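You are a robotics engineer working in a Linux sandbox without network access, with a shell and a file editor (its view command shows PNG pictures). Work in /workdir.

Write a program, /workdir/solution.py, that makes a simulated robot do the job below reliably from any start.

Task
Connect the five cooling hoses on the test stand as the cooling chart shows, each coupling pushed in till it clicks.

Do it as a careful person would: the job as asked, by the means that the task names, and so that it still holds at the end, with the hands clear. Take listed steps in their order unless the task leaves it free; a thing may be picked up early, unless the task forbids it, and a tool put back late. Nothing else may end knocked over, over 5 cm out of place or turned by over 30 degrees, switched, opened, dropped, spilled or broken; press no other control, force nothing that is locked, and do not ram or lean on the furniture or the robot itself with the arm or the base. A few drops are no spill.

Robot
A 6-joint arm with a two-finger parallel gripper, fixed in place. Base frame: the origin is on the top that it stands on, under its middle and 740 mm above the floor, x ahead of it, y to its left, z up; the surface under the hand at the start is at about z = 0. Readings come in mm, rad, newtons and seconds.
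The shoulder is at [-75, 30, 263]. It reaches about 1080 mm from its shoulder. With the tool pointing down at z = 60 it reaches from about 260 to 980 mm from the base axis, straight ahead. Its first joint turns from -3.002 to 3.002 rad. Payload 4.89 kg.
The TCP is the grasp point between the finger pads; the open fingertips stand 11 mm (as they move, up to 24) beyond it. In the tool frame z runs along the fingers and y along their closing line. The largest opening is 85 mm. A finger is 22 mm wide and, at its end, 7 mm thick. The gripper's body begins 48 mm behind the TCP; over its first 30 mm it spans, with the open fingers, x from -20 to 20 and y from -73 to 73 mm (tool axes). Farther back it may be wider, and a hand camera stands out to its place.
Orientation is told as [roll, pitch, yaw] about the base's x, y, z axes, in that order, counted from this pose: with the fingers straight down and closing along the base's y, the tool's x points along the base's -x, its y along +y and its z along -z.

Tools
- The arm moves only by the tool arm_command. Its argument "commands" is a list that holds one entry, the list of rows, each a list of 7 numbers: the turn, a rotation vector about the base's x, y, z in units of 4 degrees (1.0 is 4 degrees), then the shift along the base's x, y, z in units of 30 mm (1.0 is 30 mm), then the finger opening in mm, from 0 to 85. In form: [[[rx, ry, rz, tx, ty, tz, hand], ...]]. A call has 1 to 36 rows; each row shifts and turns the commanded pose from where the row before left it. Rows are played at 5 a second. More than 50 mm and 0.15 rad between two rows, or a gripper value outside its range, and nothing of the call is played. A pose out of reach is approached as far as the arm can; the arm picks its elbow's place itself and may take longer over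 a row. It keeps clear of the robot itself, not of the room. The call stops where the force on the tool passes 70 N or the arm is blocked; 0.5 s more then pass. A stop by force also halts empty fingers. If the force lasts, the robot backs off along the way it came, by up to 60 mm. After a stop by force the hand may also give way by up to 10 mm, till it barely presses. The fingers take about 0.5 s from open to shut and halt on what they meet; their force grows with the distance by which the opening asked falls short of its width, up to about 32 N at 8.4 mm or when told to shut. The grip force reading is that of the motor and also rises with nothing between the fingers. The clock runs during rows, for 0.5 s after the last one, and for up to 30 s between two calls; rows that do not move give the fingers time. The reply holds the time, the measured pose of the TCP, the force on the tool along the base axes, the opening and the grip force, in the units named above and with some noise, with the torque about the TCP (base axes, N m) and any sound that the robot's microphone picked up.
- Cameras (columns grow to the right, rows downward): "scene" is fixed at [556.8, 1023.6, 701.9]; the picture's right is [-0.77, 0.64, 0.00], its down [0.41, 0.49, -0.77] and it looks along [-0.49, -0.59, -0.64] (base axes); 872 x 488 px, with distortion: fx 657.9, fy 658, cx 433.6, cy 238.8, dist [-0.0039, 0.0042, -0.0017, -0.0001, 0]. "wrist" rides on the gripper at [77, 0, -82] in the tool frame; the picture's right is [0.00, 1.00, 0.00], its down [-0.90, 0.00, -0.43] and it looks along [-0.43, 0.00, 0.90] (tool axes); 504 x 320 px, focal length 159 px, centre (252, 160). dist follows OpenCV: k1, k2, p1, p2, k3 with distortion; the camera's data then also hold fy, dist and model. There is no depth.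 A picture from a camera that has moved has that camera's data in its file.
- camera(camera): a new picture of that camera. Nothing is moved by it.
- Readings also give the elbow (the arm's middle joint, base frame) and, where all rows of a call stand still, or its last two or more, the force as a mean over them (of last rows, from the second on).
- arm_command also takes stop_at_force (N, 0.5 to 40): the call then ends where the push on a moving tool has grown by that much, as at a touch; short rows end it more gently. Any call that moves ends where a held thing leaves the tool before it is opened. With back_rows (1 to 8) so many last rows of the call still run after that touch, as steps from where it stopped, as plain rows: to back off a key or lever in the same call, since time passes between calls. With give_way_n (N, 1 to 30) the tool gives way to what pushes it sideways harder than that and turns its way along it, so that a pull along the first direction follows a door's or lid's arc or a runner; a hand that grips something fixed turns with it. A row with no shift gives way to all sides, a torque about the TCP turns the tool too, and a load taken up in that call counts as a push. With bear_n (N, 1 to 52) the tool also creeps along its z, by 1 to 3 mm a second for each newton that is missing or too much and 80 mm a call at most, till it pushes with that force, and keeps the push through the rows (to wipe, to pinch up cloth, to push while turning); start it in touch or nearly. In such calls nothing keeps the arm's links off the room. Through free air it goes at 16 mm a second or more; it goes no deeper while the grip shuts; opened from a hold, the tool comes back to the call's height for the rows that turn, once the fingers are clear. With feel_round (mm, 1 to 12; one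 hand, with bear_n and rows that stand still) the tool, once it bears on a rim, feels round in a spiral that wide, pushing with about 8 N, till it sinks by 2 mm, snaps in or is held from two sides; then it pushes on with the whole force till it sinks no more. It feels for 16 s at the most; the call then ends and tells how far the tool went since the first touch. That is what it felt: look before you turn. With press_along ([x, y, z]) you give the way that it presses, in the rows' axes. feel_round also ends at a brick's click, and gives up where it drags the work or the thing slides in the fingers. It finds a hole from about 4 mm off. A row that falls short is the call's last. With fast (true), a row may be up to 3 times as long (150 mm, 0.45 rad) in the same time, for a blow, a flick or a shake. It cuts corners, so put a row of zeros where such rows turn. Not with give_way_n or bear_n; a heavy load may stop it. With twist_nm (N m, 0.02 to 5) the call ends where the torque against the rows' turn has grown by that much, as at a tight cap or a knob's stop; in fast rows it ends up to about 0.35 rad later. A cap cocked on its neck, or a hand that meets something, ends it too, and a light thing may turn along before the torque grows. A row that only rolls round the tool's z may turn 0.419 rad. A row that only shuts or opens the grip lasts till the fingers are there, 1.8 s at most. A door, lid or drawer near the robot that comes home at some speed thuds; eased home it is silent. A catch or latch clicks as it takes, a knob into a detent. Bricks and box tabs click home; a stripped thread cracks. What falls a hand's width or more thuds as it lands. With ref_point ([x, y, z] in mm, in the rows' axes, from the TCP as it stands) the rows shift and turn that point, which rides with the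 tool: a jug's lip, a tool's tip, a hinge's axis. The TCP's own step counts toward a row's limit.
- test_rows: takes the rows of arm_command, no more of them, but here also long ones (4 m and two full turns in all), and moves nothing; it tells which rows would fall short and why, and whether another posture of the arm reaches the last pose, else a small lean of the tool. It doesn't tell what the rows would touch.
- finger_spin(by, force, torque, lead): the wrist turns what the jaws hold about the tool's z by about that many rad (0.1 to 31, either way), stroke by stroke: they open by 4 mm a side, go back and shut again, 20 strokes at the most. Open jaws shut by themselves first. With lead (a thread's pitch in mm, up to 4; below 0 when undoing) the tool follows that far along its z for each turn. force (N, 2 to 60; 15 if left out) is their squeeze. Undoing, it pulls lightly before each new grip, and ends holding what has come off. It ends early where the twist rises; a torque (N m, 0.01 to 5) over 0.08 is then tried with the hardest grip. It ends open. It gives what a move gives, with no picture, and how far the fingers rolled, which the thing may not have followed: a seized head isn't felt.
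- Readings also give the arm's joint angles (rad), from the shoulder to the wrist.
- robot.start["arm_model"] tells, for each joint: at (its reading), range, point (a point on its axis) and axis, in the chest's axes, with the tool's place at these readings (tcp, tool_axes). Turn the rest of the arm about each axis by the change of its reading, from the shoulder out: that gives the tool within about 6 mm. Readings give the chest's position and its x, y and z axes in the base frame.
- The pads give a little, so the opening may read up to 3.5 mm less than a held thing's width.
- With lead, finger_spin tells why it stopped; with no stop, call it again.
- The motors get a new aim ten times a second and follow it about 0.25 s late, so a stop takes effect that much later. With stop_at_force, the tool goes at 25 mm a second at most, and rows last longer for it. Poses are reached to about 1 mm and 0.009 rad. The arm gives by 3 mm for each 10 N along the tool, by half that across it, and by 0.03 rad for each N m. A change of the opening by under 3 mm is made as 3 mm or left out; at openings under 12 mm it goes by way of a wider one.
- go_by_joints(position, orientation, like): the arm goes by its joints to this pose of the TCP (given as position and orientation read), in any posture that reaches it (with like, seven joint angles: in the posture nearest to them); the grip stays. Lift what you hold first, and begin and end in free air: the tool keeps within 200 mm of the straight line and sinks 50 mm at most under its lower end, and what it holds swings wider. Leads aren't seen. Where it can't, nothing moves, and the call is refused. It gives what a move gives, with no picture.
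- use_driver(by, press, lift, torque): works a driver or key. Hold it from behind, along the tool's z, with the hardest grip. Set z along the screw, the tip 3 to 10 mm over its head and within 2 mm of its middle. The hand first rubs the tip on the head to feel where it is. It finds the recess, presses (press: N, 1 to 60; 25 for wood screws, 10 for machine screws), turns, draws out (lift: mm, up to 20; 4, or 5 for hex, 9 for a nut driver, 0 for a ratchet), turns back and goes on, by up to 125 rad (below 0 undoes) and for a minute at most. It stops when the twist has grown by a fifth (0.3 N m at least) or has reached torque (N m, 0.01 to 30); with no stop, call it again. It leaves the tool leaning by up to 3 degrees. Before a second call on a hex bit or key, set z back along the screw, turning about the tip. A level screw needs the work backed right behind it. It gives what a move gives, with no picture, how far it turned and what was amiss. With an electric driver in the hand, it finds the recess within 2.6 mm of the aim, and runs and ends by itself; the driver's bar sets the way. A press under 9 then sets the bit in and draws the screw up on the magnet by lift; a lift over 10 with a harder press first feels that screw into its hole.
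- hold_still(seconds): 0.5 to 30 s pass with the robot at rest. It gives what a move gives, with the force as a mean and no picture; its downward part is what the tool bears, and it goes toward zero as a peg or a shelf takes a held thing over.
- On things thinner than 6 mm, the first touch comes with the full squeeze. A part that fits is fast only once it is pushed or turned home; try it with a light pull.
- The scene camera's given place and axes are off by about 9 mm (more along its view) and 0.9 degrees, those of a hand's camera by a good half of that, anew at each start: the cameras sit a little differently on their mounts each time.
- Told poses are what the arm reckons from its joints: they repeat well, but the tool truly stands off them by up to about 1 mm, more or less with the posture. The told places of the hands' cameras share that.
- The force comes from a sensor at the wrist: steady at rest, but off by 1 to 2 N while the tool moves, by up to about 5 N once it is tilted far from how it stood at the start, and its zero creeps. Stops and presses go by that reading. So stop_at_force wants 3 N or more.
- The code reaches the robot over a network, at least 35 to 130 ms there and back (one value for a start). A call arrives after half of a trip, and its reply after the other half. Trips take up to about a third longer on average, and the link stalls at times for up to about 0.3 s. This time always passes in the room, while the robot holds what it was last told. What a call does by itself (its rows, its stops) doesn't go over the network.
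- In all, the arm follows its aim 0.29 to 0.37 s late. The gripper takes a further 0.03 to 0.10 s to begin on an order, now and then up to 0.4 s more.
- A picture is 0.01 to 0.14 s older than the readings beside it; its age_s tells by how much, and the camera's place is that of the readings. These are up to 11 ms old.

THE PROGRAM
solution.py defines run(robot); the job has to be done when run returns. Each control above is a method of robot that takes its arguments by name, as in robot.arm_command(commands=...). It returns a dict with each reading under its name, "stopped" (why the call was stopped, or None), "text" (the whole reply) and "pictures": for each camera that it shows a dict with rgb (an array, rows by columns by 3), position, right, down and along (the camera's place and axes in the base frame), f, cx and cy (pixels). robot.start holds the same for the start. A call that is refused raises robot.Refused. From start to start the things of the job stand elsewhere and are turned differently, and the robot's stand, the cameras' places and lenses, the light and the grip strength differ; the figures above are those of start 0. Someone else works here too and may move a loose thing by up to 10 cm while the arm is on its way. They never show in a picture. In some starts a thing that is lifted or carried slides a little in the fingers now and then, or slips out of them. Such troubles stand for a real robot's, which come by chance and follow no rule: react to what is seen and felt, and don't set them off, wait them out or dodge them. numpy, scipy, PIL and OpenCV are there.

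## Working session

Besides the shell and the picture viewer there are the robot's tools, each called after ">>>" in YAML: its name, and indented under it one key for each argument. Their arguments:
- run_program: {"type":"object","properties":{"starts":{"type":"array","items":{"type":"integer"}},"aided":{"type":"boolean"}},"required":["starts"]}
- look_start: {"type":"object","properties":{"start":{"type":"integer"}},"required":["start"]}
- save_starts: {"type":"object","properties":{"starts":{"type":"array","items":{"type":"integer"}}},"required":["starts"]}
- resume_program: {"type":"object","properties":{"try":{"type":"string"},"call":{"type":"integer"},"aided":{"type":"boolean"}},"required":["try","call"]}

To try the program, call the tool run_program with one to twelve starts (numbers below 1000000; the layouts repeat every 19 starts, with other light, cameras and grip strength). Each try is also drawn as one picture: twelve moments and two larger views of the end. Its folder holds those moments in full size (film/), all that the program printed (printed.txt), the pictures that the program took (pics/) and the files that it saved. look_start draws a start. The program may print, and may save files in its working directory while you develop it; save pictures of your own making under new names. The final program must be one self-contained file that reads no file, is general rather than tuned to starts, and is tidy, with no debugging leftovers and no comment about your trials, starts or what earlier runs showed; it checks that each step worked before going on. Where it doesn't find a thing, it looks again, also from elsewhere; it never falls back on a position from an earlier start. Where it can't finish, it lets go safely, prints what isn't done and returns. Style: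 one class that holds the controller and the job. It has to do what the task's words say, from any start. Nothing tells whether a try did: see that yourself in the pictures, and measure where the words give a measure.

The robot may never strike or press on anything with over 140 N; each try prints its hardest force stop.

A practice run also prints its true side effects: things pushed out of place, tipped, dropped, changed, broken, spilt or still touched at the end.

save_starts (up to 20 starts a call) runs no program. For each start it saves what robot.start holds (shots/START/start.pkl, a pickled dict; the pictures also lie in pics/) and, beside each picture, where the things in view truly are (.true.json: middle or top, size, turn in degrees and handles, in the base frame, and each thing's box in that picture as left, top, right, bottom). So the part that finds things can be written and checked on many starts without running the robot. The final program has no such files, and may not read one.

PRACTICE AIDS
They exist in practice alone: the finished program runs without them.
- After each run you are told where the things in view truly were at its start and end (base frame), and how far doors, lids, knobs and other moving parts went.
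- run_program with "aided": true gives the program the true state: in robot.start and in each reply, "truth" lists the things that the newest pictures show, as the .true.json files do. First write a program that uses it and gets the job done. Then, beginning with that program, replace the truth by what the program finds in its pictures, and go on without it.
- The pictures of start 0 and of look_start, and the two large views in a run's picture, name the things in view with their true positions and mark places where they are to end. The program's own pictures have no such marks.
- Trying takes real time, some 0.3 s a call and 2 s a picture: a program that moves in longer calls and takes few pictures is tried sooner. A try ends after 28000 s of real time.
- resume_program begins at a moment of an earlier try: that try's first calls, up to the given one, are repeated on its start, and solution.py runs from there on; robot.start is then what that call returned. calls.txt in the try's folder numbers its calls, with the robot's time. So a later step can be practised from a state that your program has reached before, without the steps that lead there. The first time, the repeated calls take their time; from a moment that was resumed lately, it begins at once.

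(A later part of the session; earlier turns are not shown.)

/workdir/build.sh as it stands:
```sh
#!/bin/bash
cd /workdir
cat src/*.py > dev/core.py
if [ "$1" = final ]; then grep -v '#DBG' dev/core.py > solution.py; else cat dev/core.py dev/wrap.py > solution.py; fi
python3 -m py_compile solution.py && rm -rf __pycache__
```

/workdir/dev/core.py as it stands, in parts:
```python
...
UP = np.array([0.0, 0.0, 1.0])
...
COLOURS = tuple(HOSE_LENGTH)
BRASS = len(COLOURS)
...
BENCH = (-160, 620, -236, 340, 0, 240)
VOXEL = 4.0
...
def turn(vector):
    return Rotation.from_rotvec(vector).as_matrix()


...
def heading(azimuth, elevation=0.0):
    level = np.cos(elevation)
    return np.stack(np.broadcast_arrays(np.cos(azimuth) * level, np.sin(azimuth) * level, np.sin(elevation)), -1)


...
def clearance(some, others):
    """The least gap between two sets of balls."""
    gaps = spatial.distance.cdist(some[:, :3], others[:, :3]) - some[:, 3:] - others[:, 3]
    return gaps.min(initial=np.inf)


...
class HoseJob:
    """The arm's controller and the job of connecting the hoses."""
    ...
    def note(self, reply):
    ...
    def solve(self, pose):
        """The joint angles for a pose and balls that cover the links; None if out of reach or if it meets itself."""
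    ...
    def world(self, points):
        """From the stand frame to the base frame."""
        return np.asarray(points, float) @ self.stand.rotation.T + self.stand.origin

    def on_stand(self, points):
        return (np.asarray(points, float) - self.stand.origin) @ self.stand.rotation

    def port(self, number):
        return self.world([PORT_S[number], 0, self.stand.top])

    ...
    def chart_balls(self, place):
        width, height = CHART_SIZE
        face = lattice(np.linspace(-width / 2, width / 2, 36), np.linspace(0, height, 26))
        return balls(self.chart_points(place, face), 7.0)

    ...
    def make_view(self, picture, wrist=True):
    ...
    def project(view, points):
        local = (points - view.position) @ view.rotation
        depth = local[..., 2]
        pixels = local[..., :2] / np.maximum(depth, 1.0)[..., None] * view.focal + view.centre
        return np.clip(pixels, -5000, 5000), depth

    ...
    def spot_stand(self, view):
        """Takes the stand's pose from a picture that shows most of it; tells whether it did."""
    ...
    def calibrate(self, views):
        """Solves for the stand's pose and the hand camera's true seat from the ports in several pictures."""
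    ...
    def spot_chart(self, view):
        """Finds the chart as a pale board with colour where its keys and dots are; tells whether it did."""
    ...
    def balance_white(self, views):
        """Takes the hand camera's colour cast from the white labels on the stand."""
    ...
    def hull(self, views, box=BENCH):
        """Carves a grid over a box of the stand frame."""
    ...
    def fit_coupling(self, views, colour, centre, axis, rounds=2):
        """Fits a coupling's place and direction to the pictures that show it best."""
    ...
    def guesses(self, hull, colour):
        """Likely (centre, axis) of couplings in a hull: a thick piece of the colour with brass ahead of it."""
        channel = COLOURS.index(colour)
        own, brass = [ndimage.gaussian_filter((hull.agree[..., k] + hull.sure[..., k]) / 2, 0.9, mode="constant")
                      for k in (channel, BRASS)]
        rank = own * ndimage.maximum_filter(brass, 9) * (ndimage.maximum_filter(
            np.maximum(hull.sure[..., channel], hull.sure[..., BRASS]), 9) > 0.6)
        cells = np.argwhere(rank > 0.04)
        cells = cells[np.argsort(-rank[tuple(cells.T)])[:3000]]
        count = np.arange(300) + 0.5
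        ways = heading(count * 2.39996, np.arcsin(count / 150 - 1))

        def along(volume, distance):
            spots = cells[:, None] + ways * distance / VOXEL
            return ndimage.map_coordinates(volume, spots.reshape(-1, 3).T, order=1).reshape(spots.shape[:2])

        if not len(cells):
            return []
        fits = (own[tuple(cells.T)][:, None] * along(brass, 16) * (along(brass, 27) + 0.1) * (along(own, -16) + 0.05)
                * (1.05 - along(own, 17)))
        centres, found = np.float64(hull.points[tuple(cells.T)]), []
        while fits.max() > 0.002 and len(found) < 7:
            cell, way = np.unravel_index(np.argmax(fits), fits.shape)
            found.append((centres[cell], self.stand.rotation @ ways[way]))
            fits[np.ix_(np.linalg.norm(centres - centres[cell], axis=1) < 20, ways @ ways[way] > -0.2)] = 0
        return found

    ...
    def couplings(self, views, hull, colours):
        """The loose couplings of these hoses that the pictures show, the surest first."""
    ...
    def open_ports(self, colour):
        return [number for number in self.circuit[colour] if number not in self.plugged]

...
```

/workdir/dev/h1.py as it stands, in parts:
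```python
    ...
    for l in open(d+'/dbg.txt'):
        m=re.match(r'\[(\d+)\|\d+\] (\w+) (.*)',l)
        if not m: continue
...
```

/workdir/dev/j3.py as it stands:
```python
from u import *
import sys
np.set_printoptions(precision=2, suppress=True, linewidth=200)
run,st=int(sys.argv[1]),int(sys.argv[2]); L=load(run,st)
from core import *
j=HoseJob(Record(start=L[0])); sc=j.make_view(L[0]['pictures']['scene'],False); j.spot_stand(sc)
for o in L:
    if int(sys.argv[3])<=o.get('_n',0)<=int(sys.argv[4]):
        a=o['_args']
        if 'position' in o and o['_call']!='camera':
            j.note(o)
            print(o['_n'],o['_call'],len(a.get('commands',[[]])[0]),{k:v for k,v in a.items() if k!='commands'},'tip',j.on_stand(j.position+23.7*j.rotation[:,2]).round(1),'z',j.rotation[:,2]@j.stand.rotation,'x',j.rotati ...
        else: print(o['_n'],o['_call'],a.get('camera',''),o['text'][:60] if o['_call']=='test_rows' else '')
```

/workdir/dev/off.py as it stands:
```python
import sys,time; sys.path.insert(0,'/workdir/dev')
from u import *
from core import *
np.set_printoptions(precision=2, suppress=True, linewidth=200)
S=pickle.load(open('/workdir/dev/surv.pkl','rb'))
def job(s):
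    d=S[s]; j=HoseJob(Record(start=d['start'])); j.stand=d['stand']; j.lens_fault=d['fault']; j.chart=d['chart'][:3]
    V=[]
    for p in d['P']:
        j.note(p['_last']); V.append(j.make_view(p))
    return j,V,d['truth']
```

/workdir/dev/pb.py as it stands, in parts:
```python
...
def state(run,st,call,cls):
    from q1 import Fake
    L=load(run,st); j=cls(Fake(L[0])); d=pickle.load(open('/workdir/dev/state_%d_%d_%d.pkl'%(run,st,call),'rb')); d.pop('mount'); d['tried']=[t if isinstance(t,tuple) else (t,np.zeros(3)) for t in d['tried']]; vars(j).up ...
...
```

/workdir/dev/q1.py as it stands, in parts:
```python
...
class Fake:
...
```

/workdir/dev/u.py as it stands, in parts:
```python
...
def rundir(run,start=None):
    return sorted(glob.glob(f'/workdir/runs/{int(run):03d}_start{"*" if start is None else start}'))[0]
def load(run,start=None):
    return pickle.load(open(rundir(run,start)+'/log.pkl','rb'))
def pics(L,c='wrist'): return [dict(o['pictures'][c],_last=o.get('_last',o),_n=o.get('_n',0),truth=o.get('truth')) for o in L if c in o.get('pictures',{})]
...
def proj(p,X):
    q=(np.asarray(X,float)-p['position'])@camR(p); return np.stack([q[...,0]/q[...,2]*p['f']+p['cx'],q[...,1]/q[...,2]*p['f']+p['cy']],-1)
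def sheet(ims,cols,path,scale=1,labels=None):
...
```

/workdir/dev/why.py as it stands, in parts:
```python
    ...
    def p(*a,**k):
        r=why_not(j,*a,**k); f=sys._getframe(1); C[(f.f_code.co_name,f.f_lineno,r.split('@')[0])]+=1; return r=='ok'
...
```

```bash
cd /workdir; export PYTHONPATH=dev:$PYTHONPATH; cat dev/u.py dev/q1.py | head -80; (python3 dev/pb.py 014 82 348 351 &  python3 dev/pb.py 014 76 100 104 142 146 526; wait); ls runs/014_start82/film runs/014_start82 | head -40
```

```text
import pickle,cv2,numpy as np,json,glob,os
from scipy.spatial.transform import Rotation as Rot
def rundir(run,start=None):
    return sorted(glob.glob(f'/workdir/runs/{int(run):03d}_start{"*" if start is None else start}'))[0]
def load(run,start=None):
    return pickle.load(open(rundir(run,start)+'/log.pkl','rb'))
def pics(L,c='wrist'): return [dict(o['pictures'][c],_last=o.get('_last',o),_n=o.get('_n',0),truth=o.get('truth')) for o in L if c in o.get('pictures',{})]
def camR(p): return np.column_stack([p['right'],p['down'],p['along']])
def ray(p,u,v):
    d=camR(p)@np.array([(u-p['cx'])/p['f'],(v-p['cy'])/p['f'],1]); return d/np.linalg.norm(d)
def proj(p,X):
    q=(np.asarray(X,float)-p['position'])@camR(p); return np.stack([q[...,0]/q[...,2]*p['f']+p['cx'],q[...,1]/q[...,2]*p['f']+p['cy']],-1)
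def sheet(ims,cols,path,scale=1,labels=None):
    ims=[cv2.resize(np.ascontiguousarray(i[...,::-1]),None,fx=scale,fy=scale,interpolation=cv2.INTER_CUBIC if scale>1 else cv2.INTER_AREA) for i in ims]
    h=max(i.shape[0] for i in ims);w=max(i.shape[1] for i in ims)
    rows=(len(ims)+cols-1)//cols
    out=np.zeros((h*rows,w*cols,3),np.uint8)
    for k,i in enumerate(ims):
        cv2.putText(i,str(labels[k] if labels else k),(4,18),0,0.6,(255,0,255),2)
        out[k//cols*h:k//cols*h+i.shape[0],k%cols*w:k%cols*w+i.shape[1]]=i
    cv2.imwrite(path,out)
from off import *
import sys
HoseJob.dbg=lambda self,*a,**k: print(*a)
class Fake:
    Refused=RuntimeError
    def __init__(s,start): s.start=start
    def test_rows(s,**k): return {'text':'every row is in reach'}
def fresh(s):
    st=S[s]['start'] if s in S else load(10,s)[0]
    j=HoseJob(Fake(st)); sc=j.make_view(st['pictures']['scene'],False); j.spot_stand(sc); j.spot_chart(sc); return j
if __name__=='__main__':
  for s in (13,17):
    j=fresh(s); j.mind_shoulder()
    print(s,j.position,j.joints,j.chart,np.degrees(j.pan_range),j.shoulder_room(j.chart))
    mid=j.chart_points(j.chart,CHART_MIDDLE)[0]
    for el in (55,65,75,85):
        print(el,[ (az,d) for az in range(-180,180,30) for d in (330,400) if j.route(j.camera_pose(mid,np.radians(az),np.radians(el),d)) is not None])
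    skew, away = j.chart[2] - j.stand.yaw, j.far_side() * j.stand.rotation[:2, 0]
    targets = [j.chart + (*(distance * away), -share * skew, 0) for distance in range(25, 150, 12) for share in (0, 0.5, 1)]
    targets=[p for p in targets if j.shoulder_room(p)>14]
    j.opening=40.;side=j.far_side()
    for target in targets[:4]:
        print(target-j.chart)
        for grip in [(height, tilt) for height in (80, 60, 110) for tilt in (0.5, 0.35, 0.2)]:
            first, last = [j.chart_grip(place, side, *grip) for place in (j.chart, target)]
            ready, clear = [shifted(pose, 72 * side * heading(place[2])) for pose, place in ((first, j.chart), (last, target))]
            way = j.polyline([ready, first, last, clear])
            print('   ',grip,j.passable(way, 0.0, 12.0, j.mount), j.route(ready) is not None, [ (lambda so: so and round(np.degrees(so[0][0]),1))(j.solve(p)) for p in (ready,first,last,clear)])
Setback: the blue coupling slipped out of the fingers
Setback: the green coupling slipped out of the fingers
saved
Setback: the fingers met something 3 mm before the green coupling
Setback: the fingers met something 4 mm before the green coupling
Setback: no clear way to the green coupling
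saved
runs/014_start82:
calls.txt
dbg.txt
film
film.png
log.pkl
pics
printed.txt
solution.py

runs/014_start82/film:
00_0s.png
01_36s.png
02_81s.png
03_101s.png
04_162s.png
05_230s.png
06_320s.png
07_441s.png
08_607s.png
09_711s.png
10_813s.png
11_908s.png
```

```bash
cd /workdir; export PYTHONPATH=dev:$PYTHONPATH; cat > dev/q8.py <<'E'
from pb import *
from core import *
from u import *
HoseJob.dbg=lambda self,*a,**k: None
j,L=state(14,82,348,HoseJob)
print(j.chart, j.on_stand(np.append(j.chart[:2],0)), j.stand.yaw, j.pan_range)
print([t for t in L[0]['truth'] if 'chart' in t['name']])
for n in (348,351):
    o=L[n]; print(o['text'])
o=L[348]
pose=j.aim
for row in o['_args']['commands'][0]:
    pose=(pose[0]+30*np.array(row[3:6]), turn(np.radians(4*np.array(row[:3])))@pose[1])
    q,links=j.solve(pose)
    cb=j.chart_balls(j.chart)
    c=[clearance(links[[i]],cb) for i in range(len(links))]
    m=[clearance(links[[i]],j.mount) for i in range(len(links))]
    t=j.on_stand(links[:,:3])
    print(q.round(2),'chart',np.argmin(c),round(min(c)),'mount',np.argmin(m),round(min(m)),'wall',round((t[:,1]+links[:,3]).max()),np.argmax(t[:,1]+links[:,3]))
print(j.on_stand(links[:,:3]).round())
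ims=[p['rgb'] for p in pics(L) if 340<=p['_n']<=356]
sheet(ims,3,'v/a.png')
E
python3 dev/q8.py
```

```text
[375.55 351.4    3.97] [ 85.76 218.58   0.  ] 3.926803603481457 (-3.141592653589793, 3.141592653589793)
[{'name': 'cooling chart', 'centre': [446.0, 285.0, 133.0], 'size': [420.0, 193.0, 265.0], 'yaw': -132.0, 'tilt': 0, 'foot_top_z': [0.0, 265.0]}]
time: 515.2
position: [283.5, 348.3, 109.0]
orientation: [0.686, -0.049, 0.73]
force: [-0.9, -0.6, 2.3]
torque: [-0.09, -0.2, -0.08]
width: 45.2
grasp_force: 0.0
joint angles: [0.271, 0.23, 0.0, 2.445, 2.367, 0.946, -0.578]
elbow: [152.1, 33.0, 677.0]
joints allow a turn about the tool's z of: [3.491, -2.443]
the forearm leant on something, up to 10 N
chest position: [0.0, -0.0, 263.0]
chest axes: [[1.0, 0.0, 0.0001], [0.0, 1.0, 0.0], [-0.0001, 0.0, 1.0]]
time: 517.7
position: [283.9, 438.9, 125.5]
orientation: [0.148, 0.443, 0.808]
force: [1.0, -0.8, -1.0]
torque: [0.09, 0.22, -0.14]
width: 45.2
grasp_force: 0.1
joint angles: [0.757, 0.452, 0.0, 1.845, 1.847, 1.443, -0.045]
elbow: [189.9, 132.9, 645.1]
joints allow a turn about the tool's z of: [2.967, -2.967]
the forearm leant on something, up to 11 N
chest position: [0.0, -0.0, 263.0]
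chest axes: [[1.0, 0.0001, 0.0], [-0.0001, 1.0, 0.0], [0.0, 0.0, 1.0]]
[ 0.76 -0.05  2.42  2.35  1.52 -1.51] chart 7 132 mount 16 54 wall 312 7
[ 0.73 -0.04  2.42  2.34  1.48 -1.46] chart 7 125 mount 16 54 wall 320 7
[ 0.7  -0.03  2.41  2.33  1.45 -1.4 ] chart 7 118 mount 16 54 wall 328 7
[ 0.67 -0.02  2.41  2.33  1.42 -1.35] chart 7 111 mount 16 54 wall 336 7
[ 0.64 -0.    2.41  2.32  1.38 -1.3 ] chart 7 105 mount 16 54 wall 344 7
[ 0.61  0.01  2.41  2.32  1.35 -1.25] chart 7 98 mount 16 54 wall 352 7
[ 0.58  0.03  2.41  2.31  1.32 -1.19] chart 7 90 mount 16 54 wall 360 7
[ 0.55  0.04  2.41  2.31  1.28 -1.14] chart 7 83 mount 16 54 wall 368 7
[ 0.52  0.06  2.41  2.31  1.25 -1.08] chart 7 76 mount 16 54 wall 376 7
[ 0.49  0.08  2.41  2.31  1.22 -1.03] chart 7 70 mount 16 54 wall 384 7
[ 0.46  0.09  2.41  2.31  1.18 -0.97] chart 7 63 mount 16 54 wall 391 7
[ 0.43  0.11  2.42  2.32  1.15 -0.92] chart 7 56 mount 16 54 wall 399 7
[ 0.41  0.13  2.42  2.32  1.12 -0.86] chart 7 50 mount 16 54 wall 406 7
[ 0.38  0.15  2.42  2.33  1.08 -0.81] chart 7 44 mount 16 54 wall 413 7
[ 0.35  0.17  2.43  2.34  1.05 -0.75] chart 8 38 mount 16 54 wall 419 7
[ 0.33  0.19  2.44  2.35  1.02 -0.69] chart 8 32 mount 16 54 wall 425 7
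[ 0.3   0.21  2.44  2.36  0.98 -0.64] chart 0 24 mount 16 54 wall 431 7
[ 0.27  0.23  2.45  2.37  0.95 -0.58] chart 0 12 mount 16 54 wall 437 7
[ 0.27  0.23  2.45  2.37  0.95 -0.58] chart 0 12 mount 16 54 wall 437 7
[[155. 316. 289.]
 [188. 298. 301.]
 [221. 279. 314.]
 [254. 260. 326.]
 [254. 260. 326.]
 [280. 305. 326.]
 [305. 350. 326.]
 [330. 395. 326.]
 [320. 377. 326.]
 [342. 365. 376.]
 [364. 353. 426.]
 [385. 341. 476.]
 [407. 328. 526.]
 [429. 316. 576.]
 [450. 304. 626.]
 [472. 292. 677.]
 [464. 138. 387.]
 [456. 143. 428.]
 [447. 148. 470.]
 [439. 152. 511.]
 [430. 157. 553.]
 [422. 162. 594.]
 [413. 167. 635.]
 [405. 172. 677.]
 [400. 164. 677.]]
```

```bash
cd /workdir; export PYTHONPATH=dev:$PYTHONPATH; cat > dev/q9.py <<'E'
from u import *
L=load(14,82)
last=None
for o in L:
    for t in o.get('truth') or []:
        if 'chart' in t['name'] and (t['centre'],t['yaw'])!=last:
            last=(t['centre'],t['yaw']); print(o.get('_n'),last)
E
python3 dev/q9.py; grep -h -B0 'forearm leant' runs/0*/dbg.txt | wc -l; grep 'leant' runs/01[0-4]*/dbg.txt | cut -c1-120 | head -50
```

```text
None ([446.0, 285.0, 133.0], -132.0)
348 ([445.0, 285.0, 133.0], -132.0)
351 ([451.0, 294.0, 133.0], -132.0)
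3
runs/010_start13/dbg.txt:[24] !! the upper arm leant on something, up to 8 N
runs/010_start13/dbg.txt:[39] !! the upper arm leant on something, up to 80 N
runs/010_start13/dbg.txt:[40] !! the upper arm leant on something, up to 57 N
runs/010_start13/dbg.txt:[55] !! the upper arm leant on something, up to 77 N
runs/010_start13/dbg.txt:[56] !! the upper arm leant on something, up to 50 N
runs/010_start13/dbg.txt:[71] !! the upper arm leant on something, up to 61 N
runs/011_start13/dbg.txt:[15] !! the upper arm leant on something, up to 21 N
runs/011_start13/dbg.txt:[17] !! the upper arm leant on something, up to 22 N
runs/012_start32/dbg.txt:[511] !! the upper arm leant on something, up to 13 N
runs/012_start32/dbg.txt:[513] !! the upper arm leant on something, up to 12 N
runs/013_start51/dbg.txt:[45] !! the upper arm leant on something, up to 13 N
runs/013_start51/dbg.txt:[48] !! the upper arm leant on something, up to 8 N
runs/013_start51/dbg.txt:[333] !! the upper arm leant on something, up to 5 N
runs/013_start52/dbg.txt:[169] !! the upper arm leant on something, up to 108 N
runs/014_start70/dbg.txt:[563] !! the upper arm leant on something, up to 10 N
runs/014_start70/dbg.txt:[564] !! the upper arm leant on something, up to 10 N
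runs/014_start82/dbg.txt:[348] !! the forearm leant on something, up to 10 N
runs/014_start82/dbg.txt:[351] !! the forearm leant on something, up to 11 N
runs/014_start89/dbg.txt:[521] !! the upper arm leant on something, up to 8 N
runs/014_start89/dbg.txt:[522] !! the upper arm leant on something, up to 7 N
runs/014_start89/dbg.txt:[536] !! the upper arm leant on something, up to 6 N
```

View /workdir/runs/014_start82/film.png

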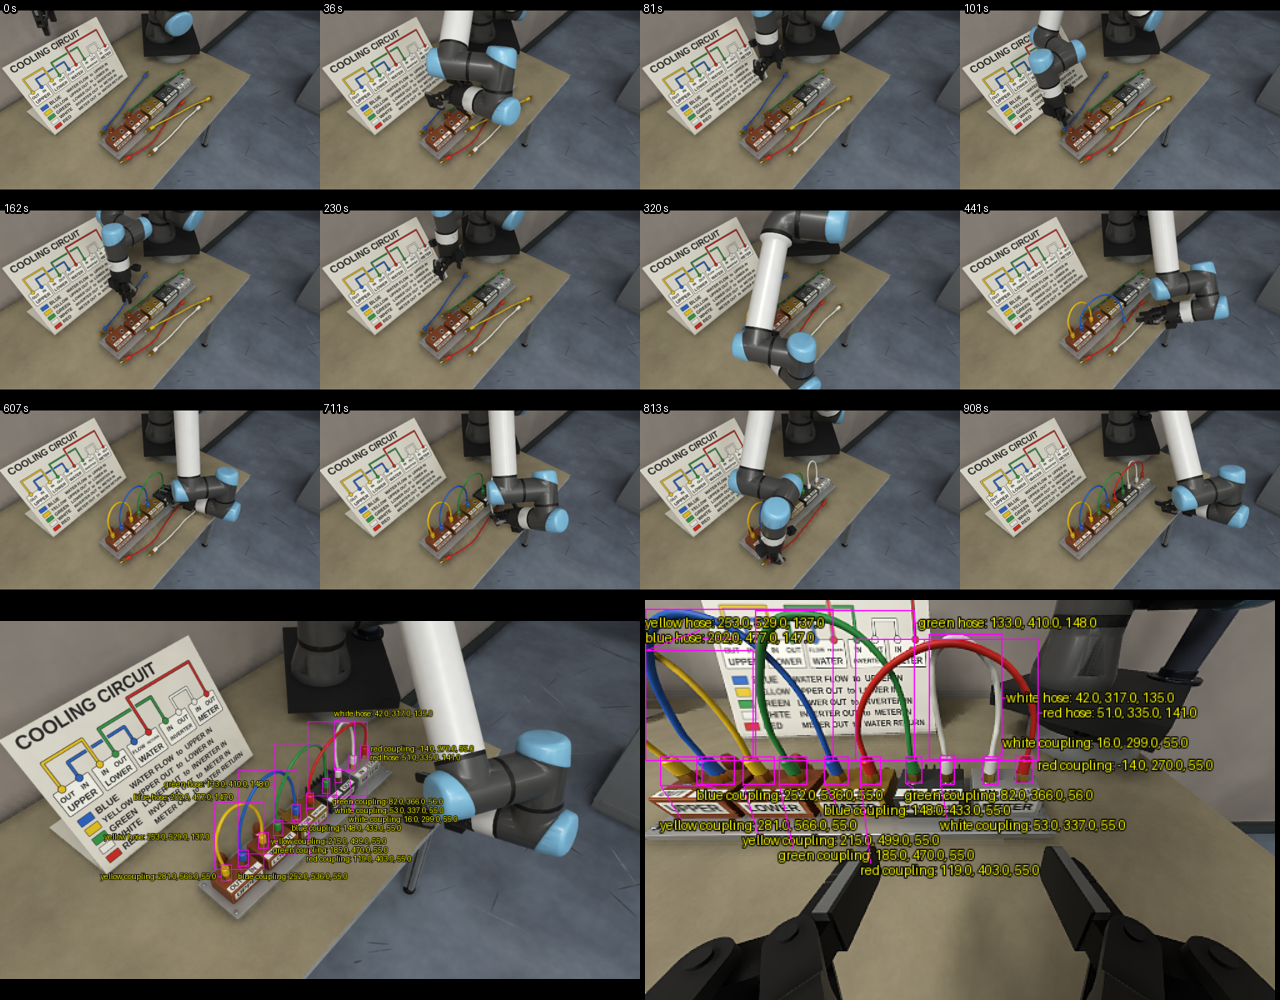

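```bash
cd /workdir; cat > solution.py <<'E'
def run(robot):
    robot.camera(camera='scene'); robot.camera(camera='wrist')
    print(robot.start['arm_model'])
E
sed -n 345,353p runs/014_start82/calls.txt | cut -c1-200
```

```text
345 507.0 s test_rows
346 508.3 s test_rows
347 510.6 s test_rows
348 515.2 s arm_command
349 515.3 s camera
350 515.5 s test_rows
351 517.7 s arm_command
352 517.8 s camera
353 518.0 s test_rows
```

>>> resume_program:
  try: "014_start82"
  call: 348
  aided: true

```text
start 82: the program ran to its end; ended at 516 s after 2 calls; force stops 0; side effects: cw chart is still touched; picture: runs/015_start82/film.png
truly, at the start (base frame, mm): blue hose middle [238.0, 345.0, 4.0]; blue coupling middle [330.0, 502.0, 7.0], turned 61.0 degrees; blue coupling middle [146.0, 187.0, 7.0], turned 62.0 degrees; yellow hose middle [14.0, 435.0, 9.0]; yellow coupling middle [149.0, 516.0, 17.0], turned -58.0 degrees; yellow coupling middle [-126.0, 363.0, 7.0], turned 118.0 degrees; green hose middle [109.0, 296.0, 4.0]; green coupling middle [239.0, 424.0, 7.0], turned 55.0 degrees; green coupling middle [-32.0, 181.0, 7.0], turned 39.0 degrees; white hose middle [35.0, 509.0, 4.0]; white coupling middle [142.0, 610.0, 7.0], turned 50.0 degrees; white coupling middle [-73.0, 408.0, 7.0], turned 50.0 degrees; red hose middle [109.0, 513.0, 4.0]; red coupling middle [242.0, 633.0, 7.0], turned 13.0 degrees; red coupling middle [-7.0, 373.0, 7.0], turned 32.0 degrees; cooling chart middle [446.0, 285.0, 133.0], turned -132.0 degrees
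truly, at the end (base frame, mm): blue hose middle [200.0, 479.0, 148.0]; blue coupling middle [252.0, 536.0, 55.0], turned -46.0 degrees; blue coupling middle [148.0, 433.0, 55.0], turned 135.0 degrees; yellow hose middle [253.0, 529.0, 138.0]; yellow coupling middle [281.0, 566.0, 55.0], turned 53.0 degrees; yellow coupling middle [215.0, 499.0, 55.0], turned 83.0 degrees; green hose middle [108.0, 301.0, 4.0]; green coupling middle [244.0, 423.0, 7.0], turned 47.0 degrees; green coupling middle [-30.0, 182.0, 7.0], turned 50.0 degrees; white hose middle [35.0, 509.0, 4.0]; white coupling middle [142.0, 610.0, 7.0], turned 50.0 degrees; white coupling middle [-73.0, 408.0, 7.0], turned 50.0 degrees; red hose middle [108.0, 513.0, 4.0]; red coupling middle [242.0, 633.0, 7.0], turned 15.0 degrees; red coupling middle [-8.0, 373.0, 7.0], turned 76.0 degrees; cooling chart middle [445.0, 285.0, 133.0], turned -132.0 degrees
{'at': [0.3351, 0.00279, 0.0, 1.83033, 1.83277, 1.57115, 0.33493], 'range': [[-2.96706, 2.96706], [-1.65806, 1.95477], [0.0, 0.0], [0.03491, 2.86234], [-1.15192, 4.76475], [-2.96706, 2.96706], [-3.05433, 3.05433]], 'point': [[60.0, 0.0, 0.0], [14.6, 130.3, 0.0], [14.6, 130.3, 0.0], [58.8, 7.0, 425.0], [416.3, 131.5, 323.4], [374.6, 251.4, 323.4], [469.0, 284.2, 223.4]], 'axis': [[0.0, 0.0, 1.0], [-0.3288, 0.9444, 0.0], [0.0, 0.0, 0.0], [-0.3288, 0.9444, 0.0], [0.3288, -0.9444, 0.0], [-0.9444, -0.3288, 0.0003], [-0.0002, -0.0005, -1.0]], 'slides': [False, False, False, False, False, False, False], 'tcp': [469.0, 284.2, 81.3], 'tool_axes': [[-1.0, -0.0002, 0.0002], [-0.0002, 1.0, -0.0005], [-0.0002, -0.0005, -1.0]]}
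```

```bash
cd /workdir; ./build.sh; ls runs/015_start82/pics; python3 -c "
import cv2,glob
f=sorted(glob.glob('runs/015_start82/pics/*scene.png'))[-1]
im=cv2.imread(f); cv2.imwrite('v/a.png',cv2.resize(im[:330,50:650],None,fx=2,fy=2,interpolation=cv2.INTER_CUBIC))"
```

```text
390_scene.json
390_scene.png
391_wrist.json
391_wrist.png
```

View /workdir/v/a.png

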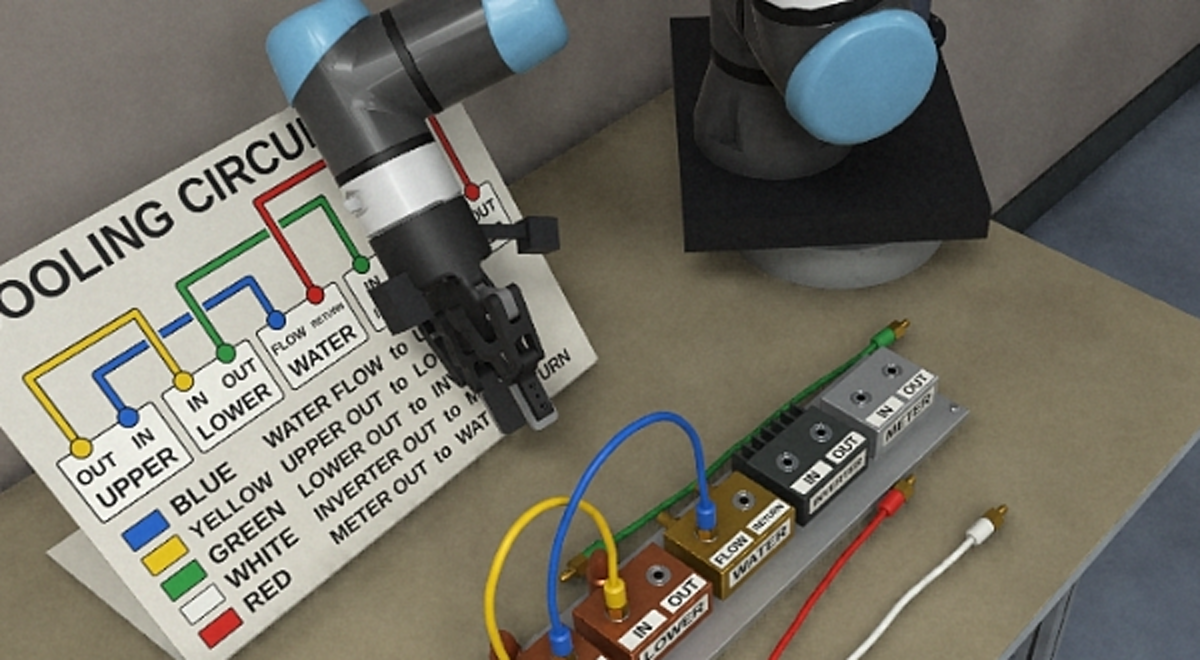

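```bash
cd /workdir; export PYTHONPATH=dev:$PYTHONPATH; cat > dev/q9.py <<'E'
from u import *
L=load(14,63)
P=[p for p in pics(L) if 92<=p['_n']<=222]
print([p['_n'] for p in P])
t=[t for t in L[128]['truth'] if t['name']=='blue coupling']; print(t)
for o in L[92:225]:
    tt=[(t['centre'],t['tilt']) for t in o.get('truth') or [] if t['name']=='blue coupling']
    if o['_call']=='camera': print(o['_n'],tt)
X=np.array([189.,465,14])
ims=[];lab=[]
for p in P:
    tt=[t['centre'] for t in p['truth'] if t['name']=='blue coupling' and t['centre'][2]<50]
    if tt: X=np.array(tt[0])
    u,v=proj(p,X).round().astype(int)
    if 20<u<484 and 20<v<300:
        im=np.pad(p['rgb'],((40,40),(40,40),(0,0)))[v:v+80,u:u+80]; ims.append(im); lab.append(p['_n'])
sheet(ims[:32],8,'v/a.png',2,lab)
E
python3 dev/q9.py | cut -c1-400 | head -20
```

```text
[97, 100, 103, 106, 109, 112, 115, 118, 121, 124, 127, 131, 134, 137, 140, 143, 146, 149, 152, 155, 158, 161, 165, 168, 171, 174, 177, 180, 183, 186, 189, 192, 195, 198, 201, 204, 207, 210, 214, 217, 220]
[{'name': 'blue coupling', 'centre': [252.0, 536.0, 55.0], 'size': [15.0, 17.0, 45.0], 'yaw': -45.0, 'tilt': 0, 'foot_top_z': [32.0, 77.0]}, {'name': 'blue coupling', 'centre': [74.0, 481.0, 14.0], 'size': [15.0, 17.0, 45.0], 'yaw': 134.0, 'tilt': 57, 'foot_top_z': [-5.0, 33.0]}]
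97 [([252.0, 536.0, 55.0], 0), ([74.0, 481.0, 14.0], 57)]
100 [([252.0, 536.0, 55.0], 0), ([74.0, 481.0, 14.0], 57)]
103 [([252.0, 536.0, 55.0], 0), ([74.0, 481.0, 14.0], 57)]
106 [([252.0, 536.0, 55.0], 0), ([74.0, 481.0, 14.0], 57)]
109 [([252.0, 536.0, 55.0], 0), ([74.0, 481.0, 14.0], 57)]
112 [([252.0, 536.0, 55.0], 0), ([74.0, 481.0, 14.0], 57)]
115 [([252.0, 536.0, 55.0], 0), ([74.0, 481.0, 14.0], 57)]
118 [([252.0, 536.0, 55.0], 0), ([74.0, 481.0, 14.0], 57)]
121 [([252.0, 536.0, 55.0], 0), ([74.0, 481.0, 14.0], 57)]
124 [([252.0, 536.0, 55.0], 0), ([74.0, 481.0, 14.0], 57)]
127 [([252.0, 536.0, 55.0], 0), ([74.0, 481.0, 14.0], 57)]
128 [([252.0, 536.0, 55.0], 0), ([74.0, 481.0, 14.0], 57)]
131 [([252.0, 536.0, 55.0], 0), ([74.0, 481.0, 14.0], 57)]
134 [([252.0, 536.0, 55.0], 0), ([74.0, 481.0, 14.0], 57)]
137 [([252.0, 536.0, 55.0], 0), ([74.0, 481.0, 14.0], 57)]
140 [([252.0, 536.0, 55.0], 0), ([74.0, 481.0, 14.0], 57)]
143 [([252.0, 536.0, 55.0], 0), ([74.0, 481.0, 14.0], 57)]
146 [([252.0, 536.0, 55.0], 0), ([74.0, 481.0, 14.0], 57)]
```

View /workdir/v/a.png

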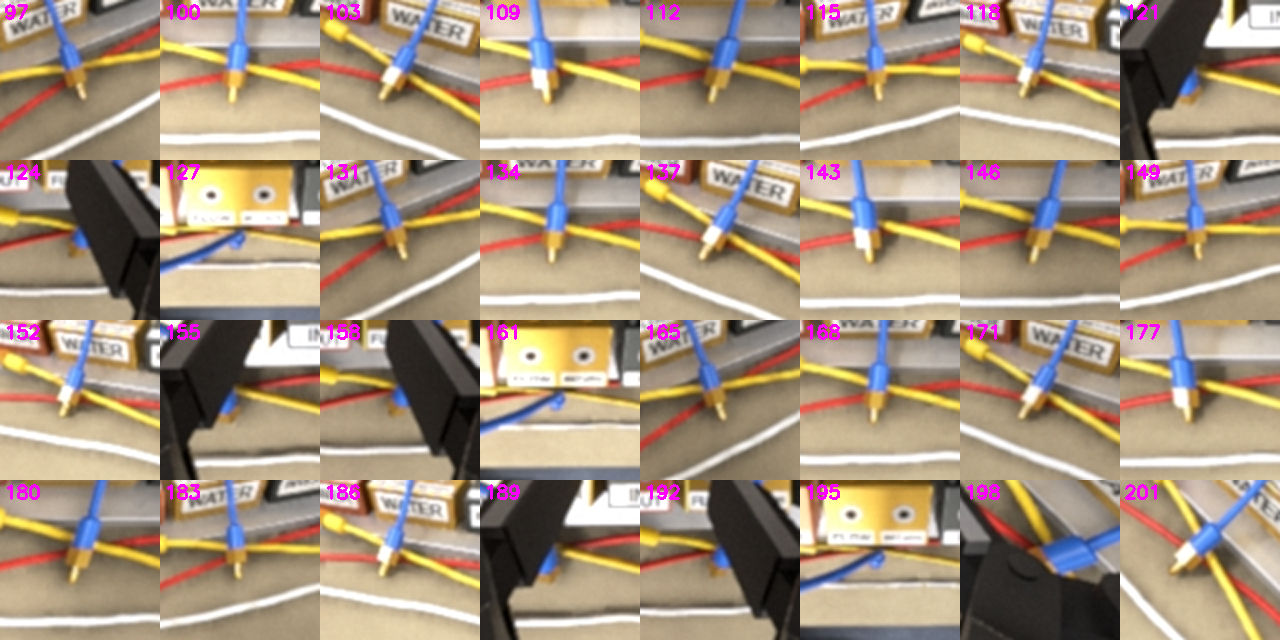

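```bash
cd /workdir; export PYTHONPATH=dev:$PYTHONPATH; python3 dev/pb.py 014 63 97; cat > dev/q9.py <<'E'
from pb import *
from core import *
from u import *
HoseJob.dbg=lambda self,*a,**k: None
j,L=state(14,63,97,HoseJob)
def views(ns):
    out=[]
    for n in ns:
        j.note(L[n]['_last']); out.append(j.make_view(L[n]['pictures']['wrist']))
    return out
s,t,_=j.on_stand(j.free_end['blue']); print(s,t)
for ns in ((97,100,103),(109,112,115,118,121,124,127),(214,217,220)):
    V=views(ns)
    h=j.hull(V,(s - 200, s + 200, BENCH[2], max(t + 100, -20), 0, 200))
    G=j.guesses(h,'blue')
    for c,a in G:
        f=j.fit_coupling(V,'blue',c,a); print(j.on_stand(c).round(),(a@j.stand.rotation).round(2),'->',j.on_stand(f.centre).round(),(f.axis@j.stand.rotation).round(2),round(f.score,2))
    P=h.points.reshape(-1,3); X=np.array([74.,481,14])
    near=np.linalg.norm(P-X,axis=1)<20
    print('brass',np.sort(h.agree.reshape(-1,6)[near,5])[::-1][:15].round(2),'blue',np.sort(h.agree.reshape(-1,6)[near,0])[::-1][:15].round(2))
    ims=[]
    for v in V:
        u,w=j.project(v,X)[0].round().astype(int)
        for im in (v.rgb,np.uint8(255*v.maps[...,[5,1,0]])):
            ims.append(np.pad(im,((40,40),(40,40),(0,0)))[w+10:w+70,u+10:u+70])
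    if len(ns)==3 and ns[0]==97: sheet(ims,6,'v/a.png',3)
E
python3 dev/q9.py
```

```text
saved
183.99999999999994 -115.00000000000003
[214. -78.  18.] [ 0.59 -0.77  0.24] -> [211. -76.  19.] [ 0.64 -0.76  0.12] 0.24
[202. -74.  18.] [-0.83  0.23 -0.5 ] -> [206. -77.  23.] [-0.78  0.35 -0.52] 0.24
[206. -90.  34.] [-0.12 -0.93  0.36] -> [207. -87.  30.] [-0.17 -0.93  0.33] 0.24
[210. -90.  34.] [ 0.71 -0.01 -0.7 ] -> [205. -82.  30.] [ 0.74 -0.17 -0.65] 0.2
[206. -90.  30.] [-0.8   0.43 -0.42] -> [206. -90.  31.] [-0.78  0.48 -0.41] 0.17
[214. -62.   6.] [ 0.67 -0.74  0.01] -> [210. -73.  18.] [ 0.8  -0.54 -0.24] 0.26
[198. -58.   6.] [-0.99 -0.13 -0.08] -> [207. -74.  20.] [-1.   -0.07 -0.  ] 0.23
brass [1.   1.   1.   1.   1.   0.99 0.99 0.98 0.98 0.98 0.97 0.96 0.96 0.94 0.93] blue [0.99 0.98 0.98 0.98 0.97 0.97 0.97 0.96 0.96 0.96 0.95 0.95 0.95 0.95 0.94]
[214. -78.  18.] [ 0.88 -0.29 -0.39] -> [207. -79.  23.] [ 0.84 -0.16 -0.52] 0.24
[202. -74.  22.] [-0.83  0.23 -0.5 ] -> [206. -77.  23.] [-0.66  0.41 -0.63] 0.24
[198. -62.   6.] [-1.    0.09  0.  ] -> [205. -77.  19.] [-0.96  0.25 -0.12] 0.24
brass [0.82 0.78 0.71 0.7  0.66 0.64 0.63 0.52 0.49 0.48 0.48 0.46 0.45 0.43 0.42] blue [1.   0.99 0.98 0.96 0.95 0.93 0.93 0.88 0.87 0.87 0.85 0.84 0.82 0.82 0.8 ]
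[214. -78.  18.] [ 0.59 -0.77  0.24] -> [211. -78.  20.] [ 0.62 -0.77  0.13] 0.24
[202. -78.  22.] [-0.67  0.49 -0.56] -> [206. -82.  26.] [-0.41  0.59 -0.7 ] 0.24
[206. -90.  34.] [-0.12 -0.93  0.36] -> [207. -82.  25.] [-0.18 -0.98  0.13] 0.31
[206. -66.   6.] [-0.99 -0.04  0.14] -> [208. -72.  13.] [-0.99 -0.02  0.15] 0.23
[214. -62.   6.] [ 0.67 -0.74  0.01] -> [210. -72.  16.] [ 0.78 -0.6  -0.2 ] 0.27
[214. -94.  30.] [ 0.72  0.25 -0.65] -> [205. -87.  29.] [ 0.87 -0.1  -0.48] 0.18
[206. -58.  26.] [-0.54 -0.62 -0.57] -> [209. -75.  22.] [-0.07 -0.82 -0.57] 0.44
brass [1.   1.   1.   1.   1.   1.   0.99 0.99 0.99 0.98 0.98 0.98 0.98 0.98 0.98] blue [1.   1.   1.   1.   1.   1.   0.99 0.99 0.99 0.99 0.98 0.98 0.98 0.98 0.97]
```

View /workdir/v/a.png

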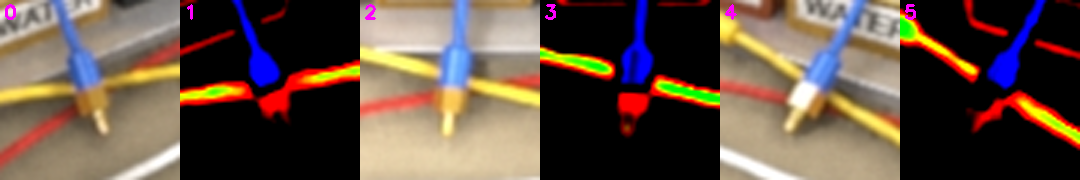

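```bash
cd /workdir; export PYTHONPATH=dev:$PYTHONPATH; cat > dev/ev2.py <<'E'
"""recall of the coupling finder on recorded surveys"""
import sys,re,time,pickle,glob
from pb import Playback,End
from u import *
import core
from core import *
from q1 import Fake
HoseJob.dbg=lambda self,*a,**k: None
old=HoseJob.guesses
def variant(mode):
    def guesses(self, hull, colour):
        channel = COLOURS.index(colour)
        own, brass = [ndimage.gaussian_filter((hull.agree[..., k] + hull.sure[..., k]) / 2, 0.9, mode="constant") for k in (channel, BRASS)]
        rank = own * ndimage.maximum_filter(brass, 9) * (ndimage.maximum_filter(np.maximum(hull.sure[..., channel], hull.sure[..., BRASS]), 9) > 0.6)
        cells = np.argwhere(rank > 0.04)
        cells = cells[np.argsort(-rank[tuple(cells.T)])[:3000]]
        count = np.arange(300) + 0.5
        ways = heading(count * 2.39996, np.arcsin(count / 150 - 1))
        def along(volume, distance):
            spots = cells[:, None] + ways * distance / VOXEL
            return ndimage.map_coordinates(volume, spots.reshape(-1, 3).T, order=1).reshape(spots.shape[:2])
        if not len(cells): return []
        base = own[tuple(cells.T)][:, None] * along(brass, 16) * (1.05 - along(own, 17))
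        behind=along(own,-16)
        centres, found = np.float64(hull.points[tuple(cells.T)]), []
        for fits,n in ((base*(along(brass, 27) + 0.1) * (behind + 0.05),7),(base*behind*along(own,-30),3)):
            for _ in range(n):
                if fits.max() < 0.002: break
                cell, way = np.unravel_index(np.argmax(fits), fits.shape)
                guess=(centres[cell], self.stand.rotation @ ways[way])
                if all(np.linalg.norm(guess[0]-c)>9 or guess[1]@a<0.85 for c,a in found): found.append(guess)
                fits[np.ix_(np.linalg.norm(centres - centres[cell], axis=1) < 20, ways @ ways[way] > -0.2)] = 0
        return found
    return guesses
def surveys(run,st):
    L=load(run,st); txt=open(rundir(run,st)+'/dbg.txt').read()
    nb=int(re.search(r'\[(\d+)\|\d+\] bearings',txt)[1])
    j=HoseJob(Fake(L[0])); j.spot_stand(j.make_view(L[0]['pictures']['scene'],False))
    def view(n): j.note(L[n]['_last']); return j.make_view(L[n]['pictures']['wrist'])
    ns=[o['_n'] for o in L[1:nb+1] if o['_call']=='camera' and 'wrist' in o['pictures']]
    m=re.search(r'bearings \[([^\]]*)\] (\S+) \[([^\]]*)\] (\{.*\})',txt)
    j.spot_stand(view(ns[-8])) if len(ns)>=8 else 0
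    V=[view(n) for n in ns[-7:-1]]
    if not j.calibrate(V): print('no calib',run,st); return
    j.balance_white(V); j.circuit=eval(m[4]); j.chart=np.array(m[3].split(),float); j.spot_chart(view(ns[-1]))
    prev=nb
    for m in re.finditer(r'\[(\d+)\|\d+\] (\w+)',txt):
        n=int(m[1])
        if m[2]=='ends':
            ns=[o['_n'] for o in L[prev+1:n+1] if o['_call']=='camera' and 'wrist' in o['pictures']]
            T={}
            for k in ns:
                for t in L[k]['truth']:
                    if 'coupling' in t['name']: T[(t['name'].split()[0],*np.round(np.array(t['centre'])/6))]=t
            j.plugged={}; loose=[]
            for key,t in T.items():
                c=np.array(t['centre']); k=[q for q in range(10) if np.linalg.norm(j.port(q)+9.5*UP-c)<5]
                if k: j.plugged[k[0]]=key[0]
                else: loose.append((key[0],c))
            begun=[c for c in COLOURS if len(j.open_ports(c))==1]
            cols=begun[:1] or [c for c in COLOURS if j.open_ports(c)]
            loose=[l for l in loose if l[0] in cols]
            box=BENCH
            if begun and loose:
                ns=ns[:3]; s,t,_=j.on_stand(loose[0][1]); box=(s - 200, s + 200, BENCH[2], max(t + 100, -20), 0, 200)
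            if len(ns)>=3: yield j,n,[view(k) for k in ns],cols,box,loose
        prev=n
if __name__=='__main__':
    run=int(sys.argv[1])
    for st in map(int,sys.argv[2:]):
        tot=np.zeros((2,4))
        for j,n,V,cols,box,loose in surveys(run,st):
            h=j.hull(V,box); res=[]
            for k,g in enumerate((old,variant(1))):
                HoseJob.guesses=g; t0=time.process_time(); E=j.couplings(V,h,cols); dt=time.process_time()-t0
                hit=[any(e.colour==c and np.linalg.norm(e.centre+13.5*e.axis-p)<8 for e in E) for c,p in loose]
                false=[e for e in E if not any(e.colour==c and np.linalg.norm(e.centre+13.5*e.axis-p)<8 for c,p in loose)]
                tot[k]+=(sum(hit),len(hit),len(false),dt); res.append((sum(hit),len(hit),[(e.colour,round(e.score,2)) for e in false]))
            if res[0]!=res[1]: print('  ',run,st,n,res,flush=True)
        print(run,st,tot.round().tolist(),flush=True)
E
(timeout 560 python3 dev/ev2.py 14 63 76 74 > v/e1.txt 2>&1 & timeout 560 python3 dev/ev2.py 14 82 57 70 > v/e2.txt 2>&1; wait); cat v/e1.txt v/e2.txt | cut -c1-200
```

```text
   14 63 127 [(0, 1, []), (1, 1, [])]
   14 63 161 [(0, 1, []), (1, 1, [])]
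   14 63 210 [(0, 1, []), (1, 1, [])]
   14 63 222 [(0, 1, [('blue', 0.33)]), (1, 1, [])]
14 63 [[43.0, 52.0, 1.0, 28.0], [47.0, 52.0, 0.0, 31.0]]
14 76 [[69.0, 74.0, 5.0, 46.0], [69.0, 74.0, 5.0, 52.0]]
14 74 [[54.0, 56.0, 0.0, 35.0], [54.0, 56.0, 0.0, 39.0]]
14 82 [[55.0, 56.0, 0.0, 33.0], [55.0, 56.0, 0.0, 42.0]]
14 57 [[53.0, 53.0, 0.0, 30.0], [53.0, 53.0, 0.0, 34.0]]
14 70 [[35.0, 35.0, 0.0, 22.0], [35.0, 35.0, 0.0, 23.0]]
```

```bash
cd /workdir; export PYTHONPATH=dev:$PYTHONPATH; python3 dev/j3.py 014 76 98 104; python3 dev/j3.py 014 76 140 146; cat > dev/q9.py <<'E'
from pb import *
from core import *
from u import *
HoseJob.dbg=lambda self,*a,**k: None
j,L=state(14,76,100,HoseJob)
X=j.world([104,106,7])
ims=[];lab=[]
for p in pics(L):
    if 90<=p['_n']<=98 or 133<=p['_n']<=140:
        u,v=proj(p,X).round().astype(int)
        ims.append(np.pad(p['rgb'],((70,70),(70,70),(0,0)))[v:v+140,u:u+140]); lab.append(p['_n'])
sheet(ims,3,'v/a.png',3,lab)
for c in ('blue','green'):
    P=j.on_stand(j.lines[c]); print(c,P[np.linalg.norm(P-(104,106,7),axis=1)<35].round(1))
print([(j.on_stand(e.centre).round(1),(e.axis@j.stand.rotation).round(2)) for e in j.ends if e.colour=='green'])
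E
python3 dev/q9.py
```

```text
98 camera wrist 
99 test_rows  every row is in reach
100 test_rows  every row is in reach
101 arm_command 2 {} tip [119.  147.6  27.3] z [-0.06  0.02 -1.  ] x [ 0.96 -0.27 -0.07] F [ 0.8 -0.2 -0.1] w 22.1 None
102 arm_command 9 {'stop_at_force': 6} tip [117.6 147.5   5.2] z [-0.06  0.02 -1.  ] x [ 0.96 -0.27 -0.07] F [ 1.2 -0.7  0.8] w 22.1 stopped in row 9: the force on the tool changed by as much as was aske
103 arm_command 2 {} tip [121.2 146.2  56.3] z [-0.07  0.02 -1.  ] x [ 0.96 -0.26 -0.07] F [ 0.4 -0.7 -1.9] w 22.1 None
104 camera scene 
140 camera wrist 
141 test_rows  every row is in reach
142 test_rows  every row is in reach
143 arm_command 2 {} tip [119.2 146.9  25.5] z [-0.06  0.02 -1.  ] x [ 0.96 -0.27 -0.07] F [-0.1  0.7 -0.6] w 22.1 None
144 arm_command 8 {'stop_at_force': 6} tip [118.3 147.2   5.7] z [-0.06  0.02 -1.  ] x [ 0.96 -0.27 -0.07] F [ 0.4  0.1 -0.1] w 22.1 stopped in row 8: the force on the tool changed by as much as was aske
145 arm_command 2 {} tip [121.8 146.6  56.4] z [-0.07  0.02 -1.  ] x [ 0.96 -0.27 -0.07] F [ 1.2 -0.9 -1.2] w 22.1 None
146 camera scene 
blue [[132.5  86.4   3.3]
 [129.6  86.    3.4]
 [127.9  85.7   3.5]
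 [126.3  85.4   3.6]
 [124.5  85.1   3.7]
 [122.7  84.7   3.7]
 [120.4  84.3   3.7]
 [118.   83.9   3.7]
 [116.2  83.5   3.7]
 [114.4  83.1   3.7]
 [112.1  82.8   3.7]
 [109.9  82.4   3.7]
 [108.1  82.3   3.6]
 [106.3  82.2   3.6]
 [104.3  82.1   3.5]
 [102.4  82.    3.5]
 [ 99.9  81.9   3.4]
 [ 97.5  81.7   3.4]
 [ 95.7  81.6   3.3]
 [ 93.9  81.4   3.2]
 [ 91.6  81.2   3.2]
 [ 89.3  81.    3.2]
 [ 87.1  80.7   3.2]
 [ 84.8  80.4   3.2]
 [ 83.1  80.2   3.4]
 [ 81.5  80.    3.5]]
green [[137.6  96.9   7.4]
 [135.3  97.7   7.2]
 [133.   98.5   6.9]
 [130.8  99.2   6.6]
 [128.5  99.9   6.3]
 [126.3 100.6   6. ]
 [124.7 101.1   6.4]
 [123.1 101.7   6.9]
 [121.1 102.3   7.1]
 [119.1 103.    7.4]]
[(array([104.3, 106.2,   7.2]), array([-0.97,  0.25,  0.  ])), (array([440.5,  72.3,   7.1]), array([ 1.  , -0.08, -0.01]))]
```

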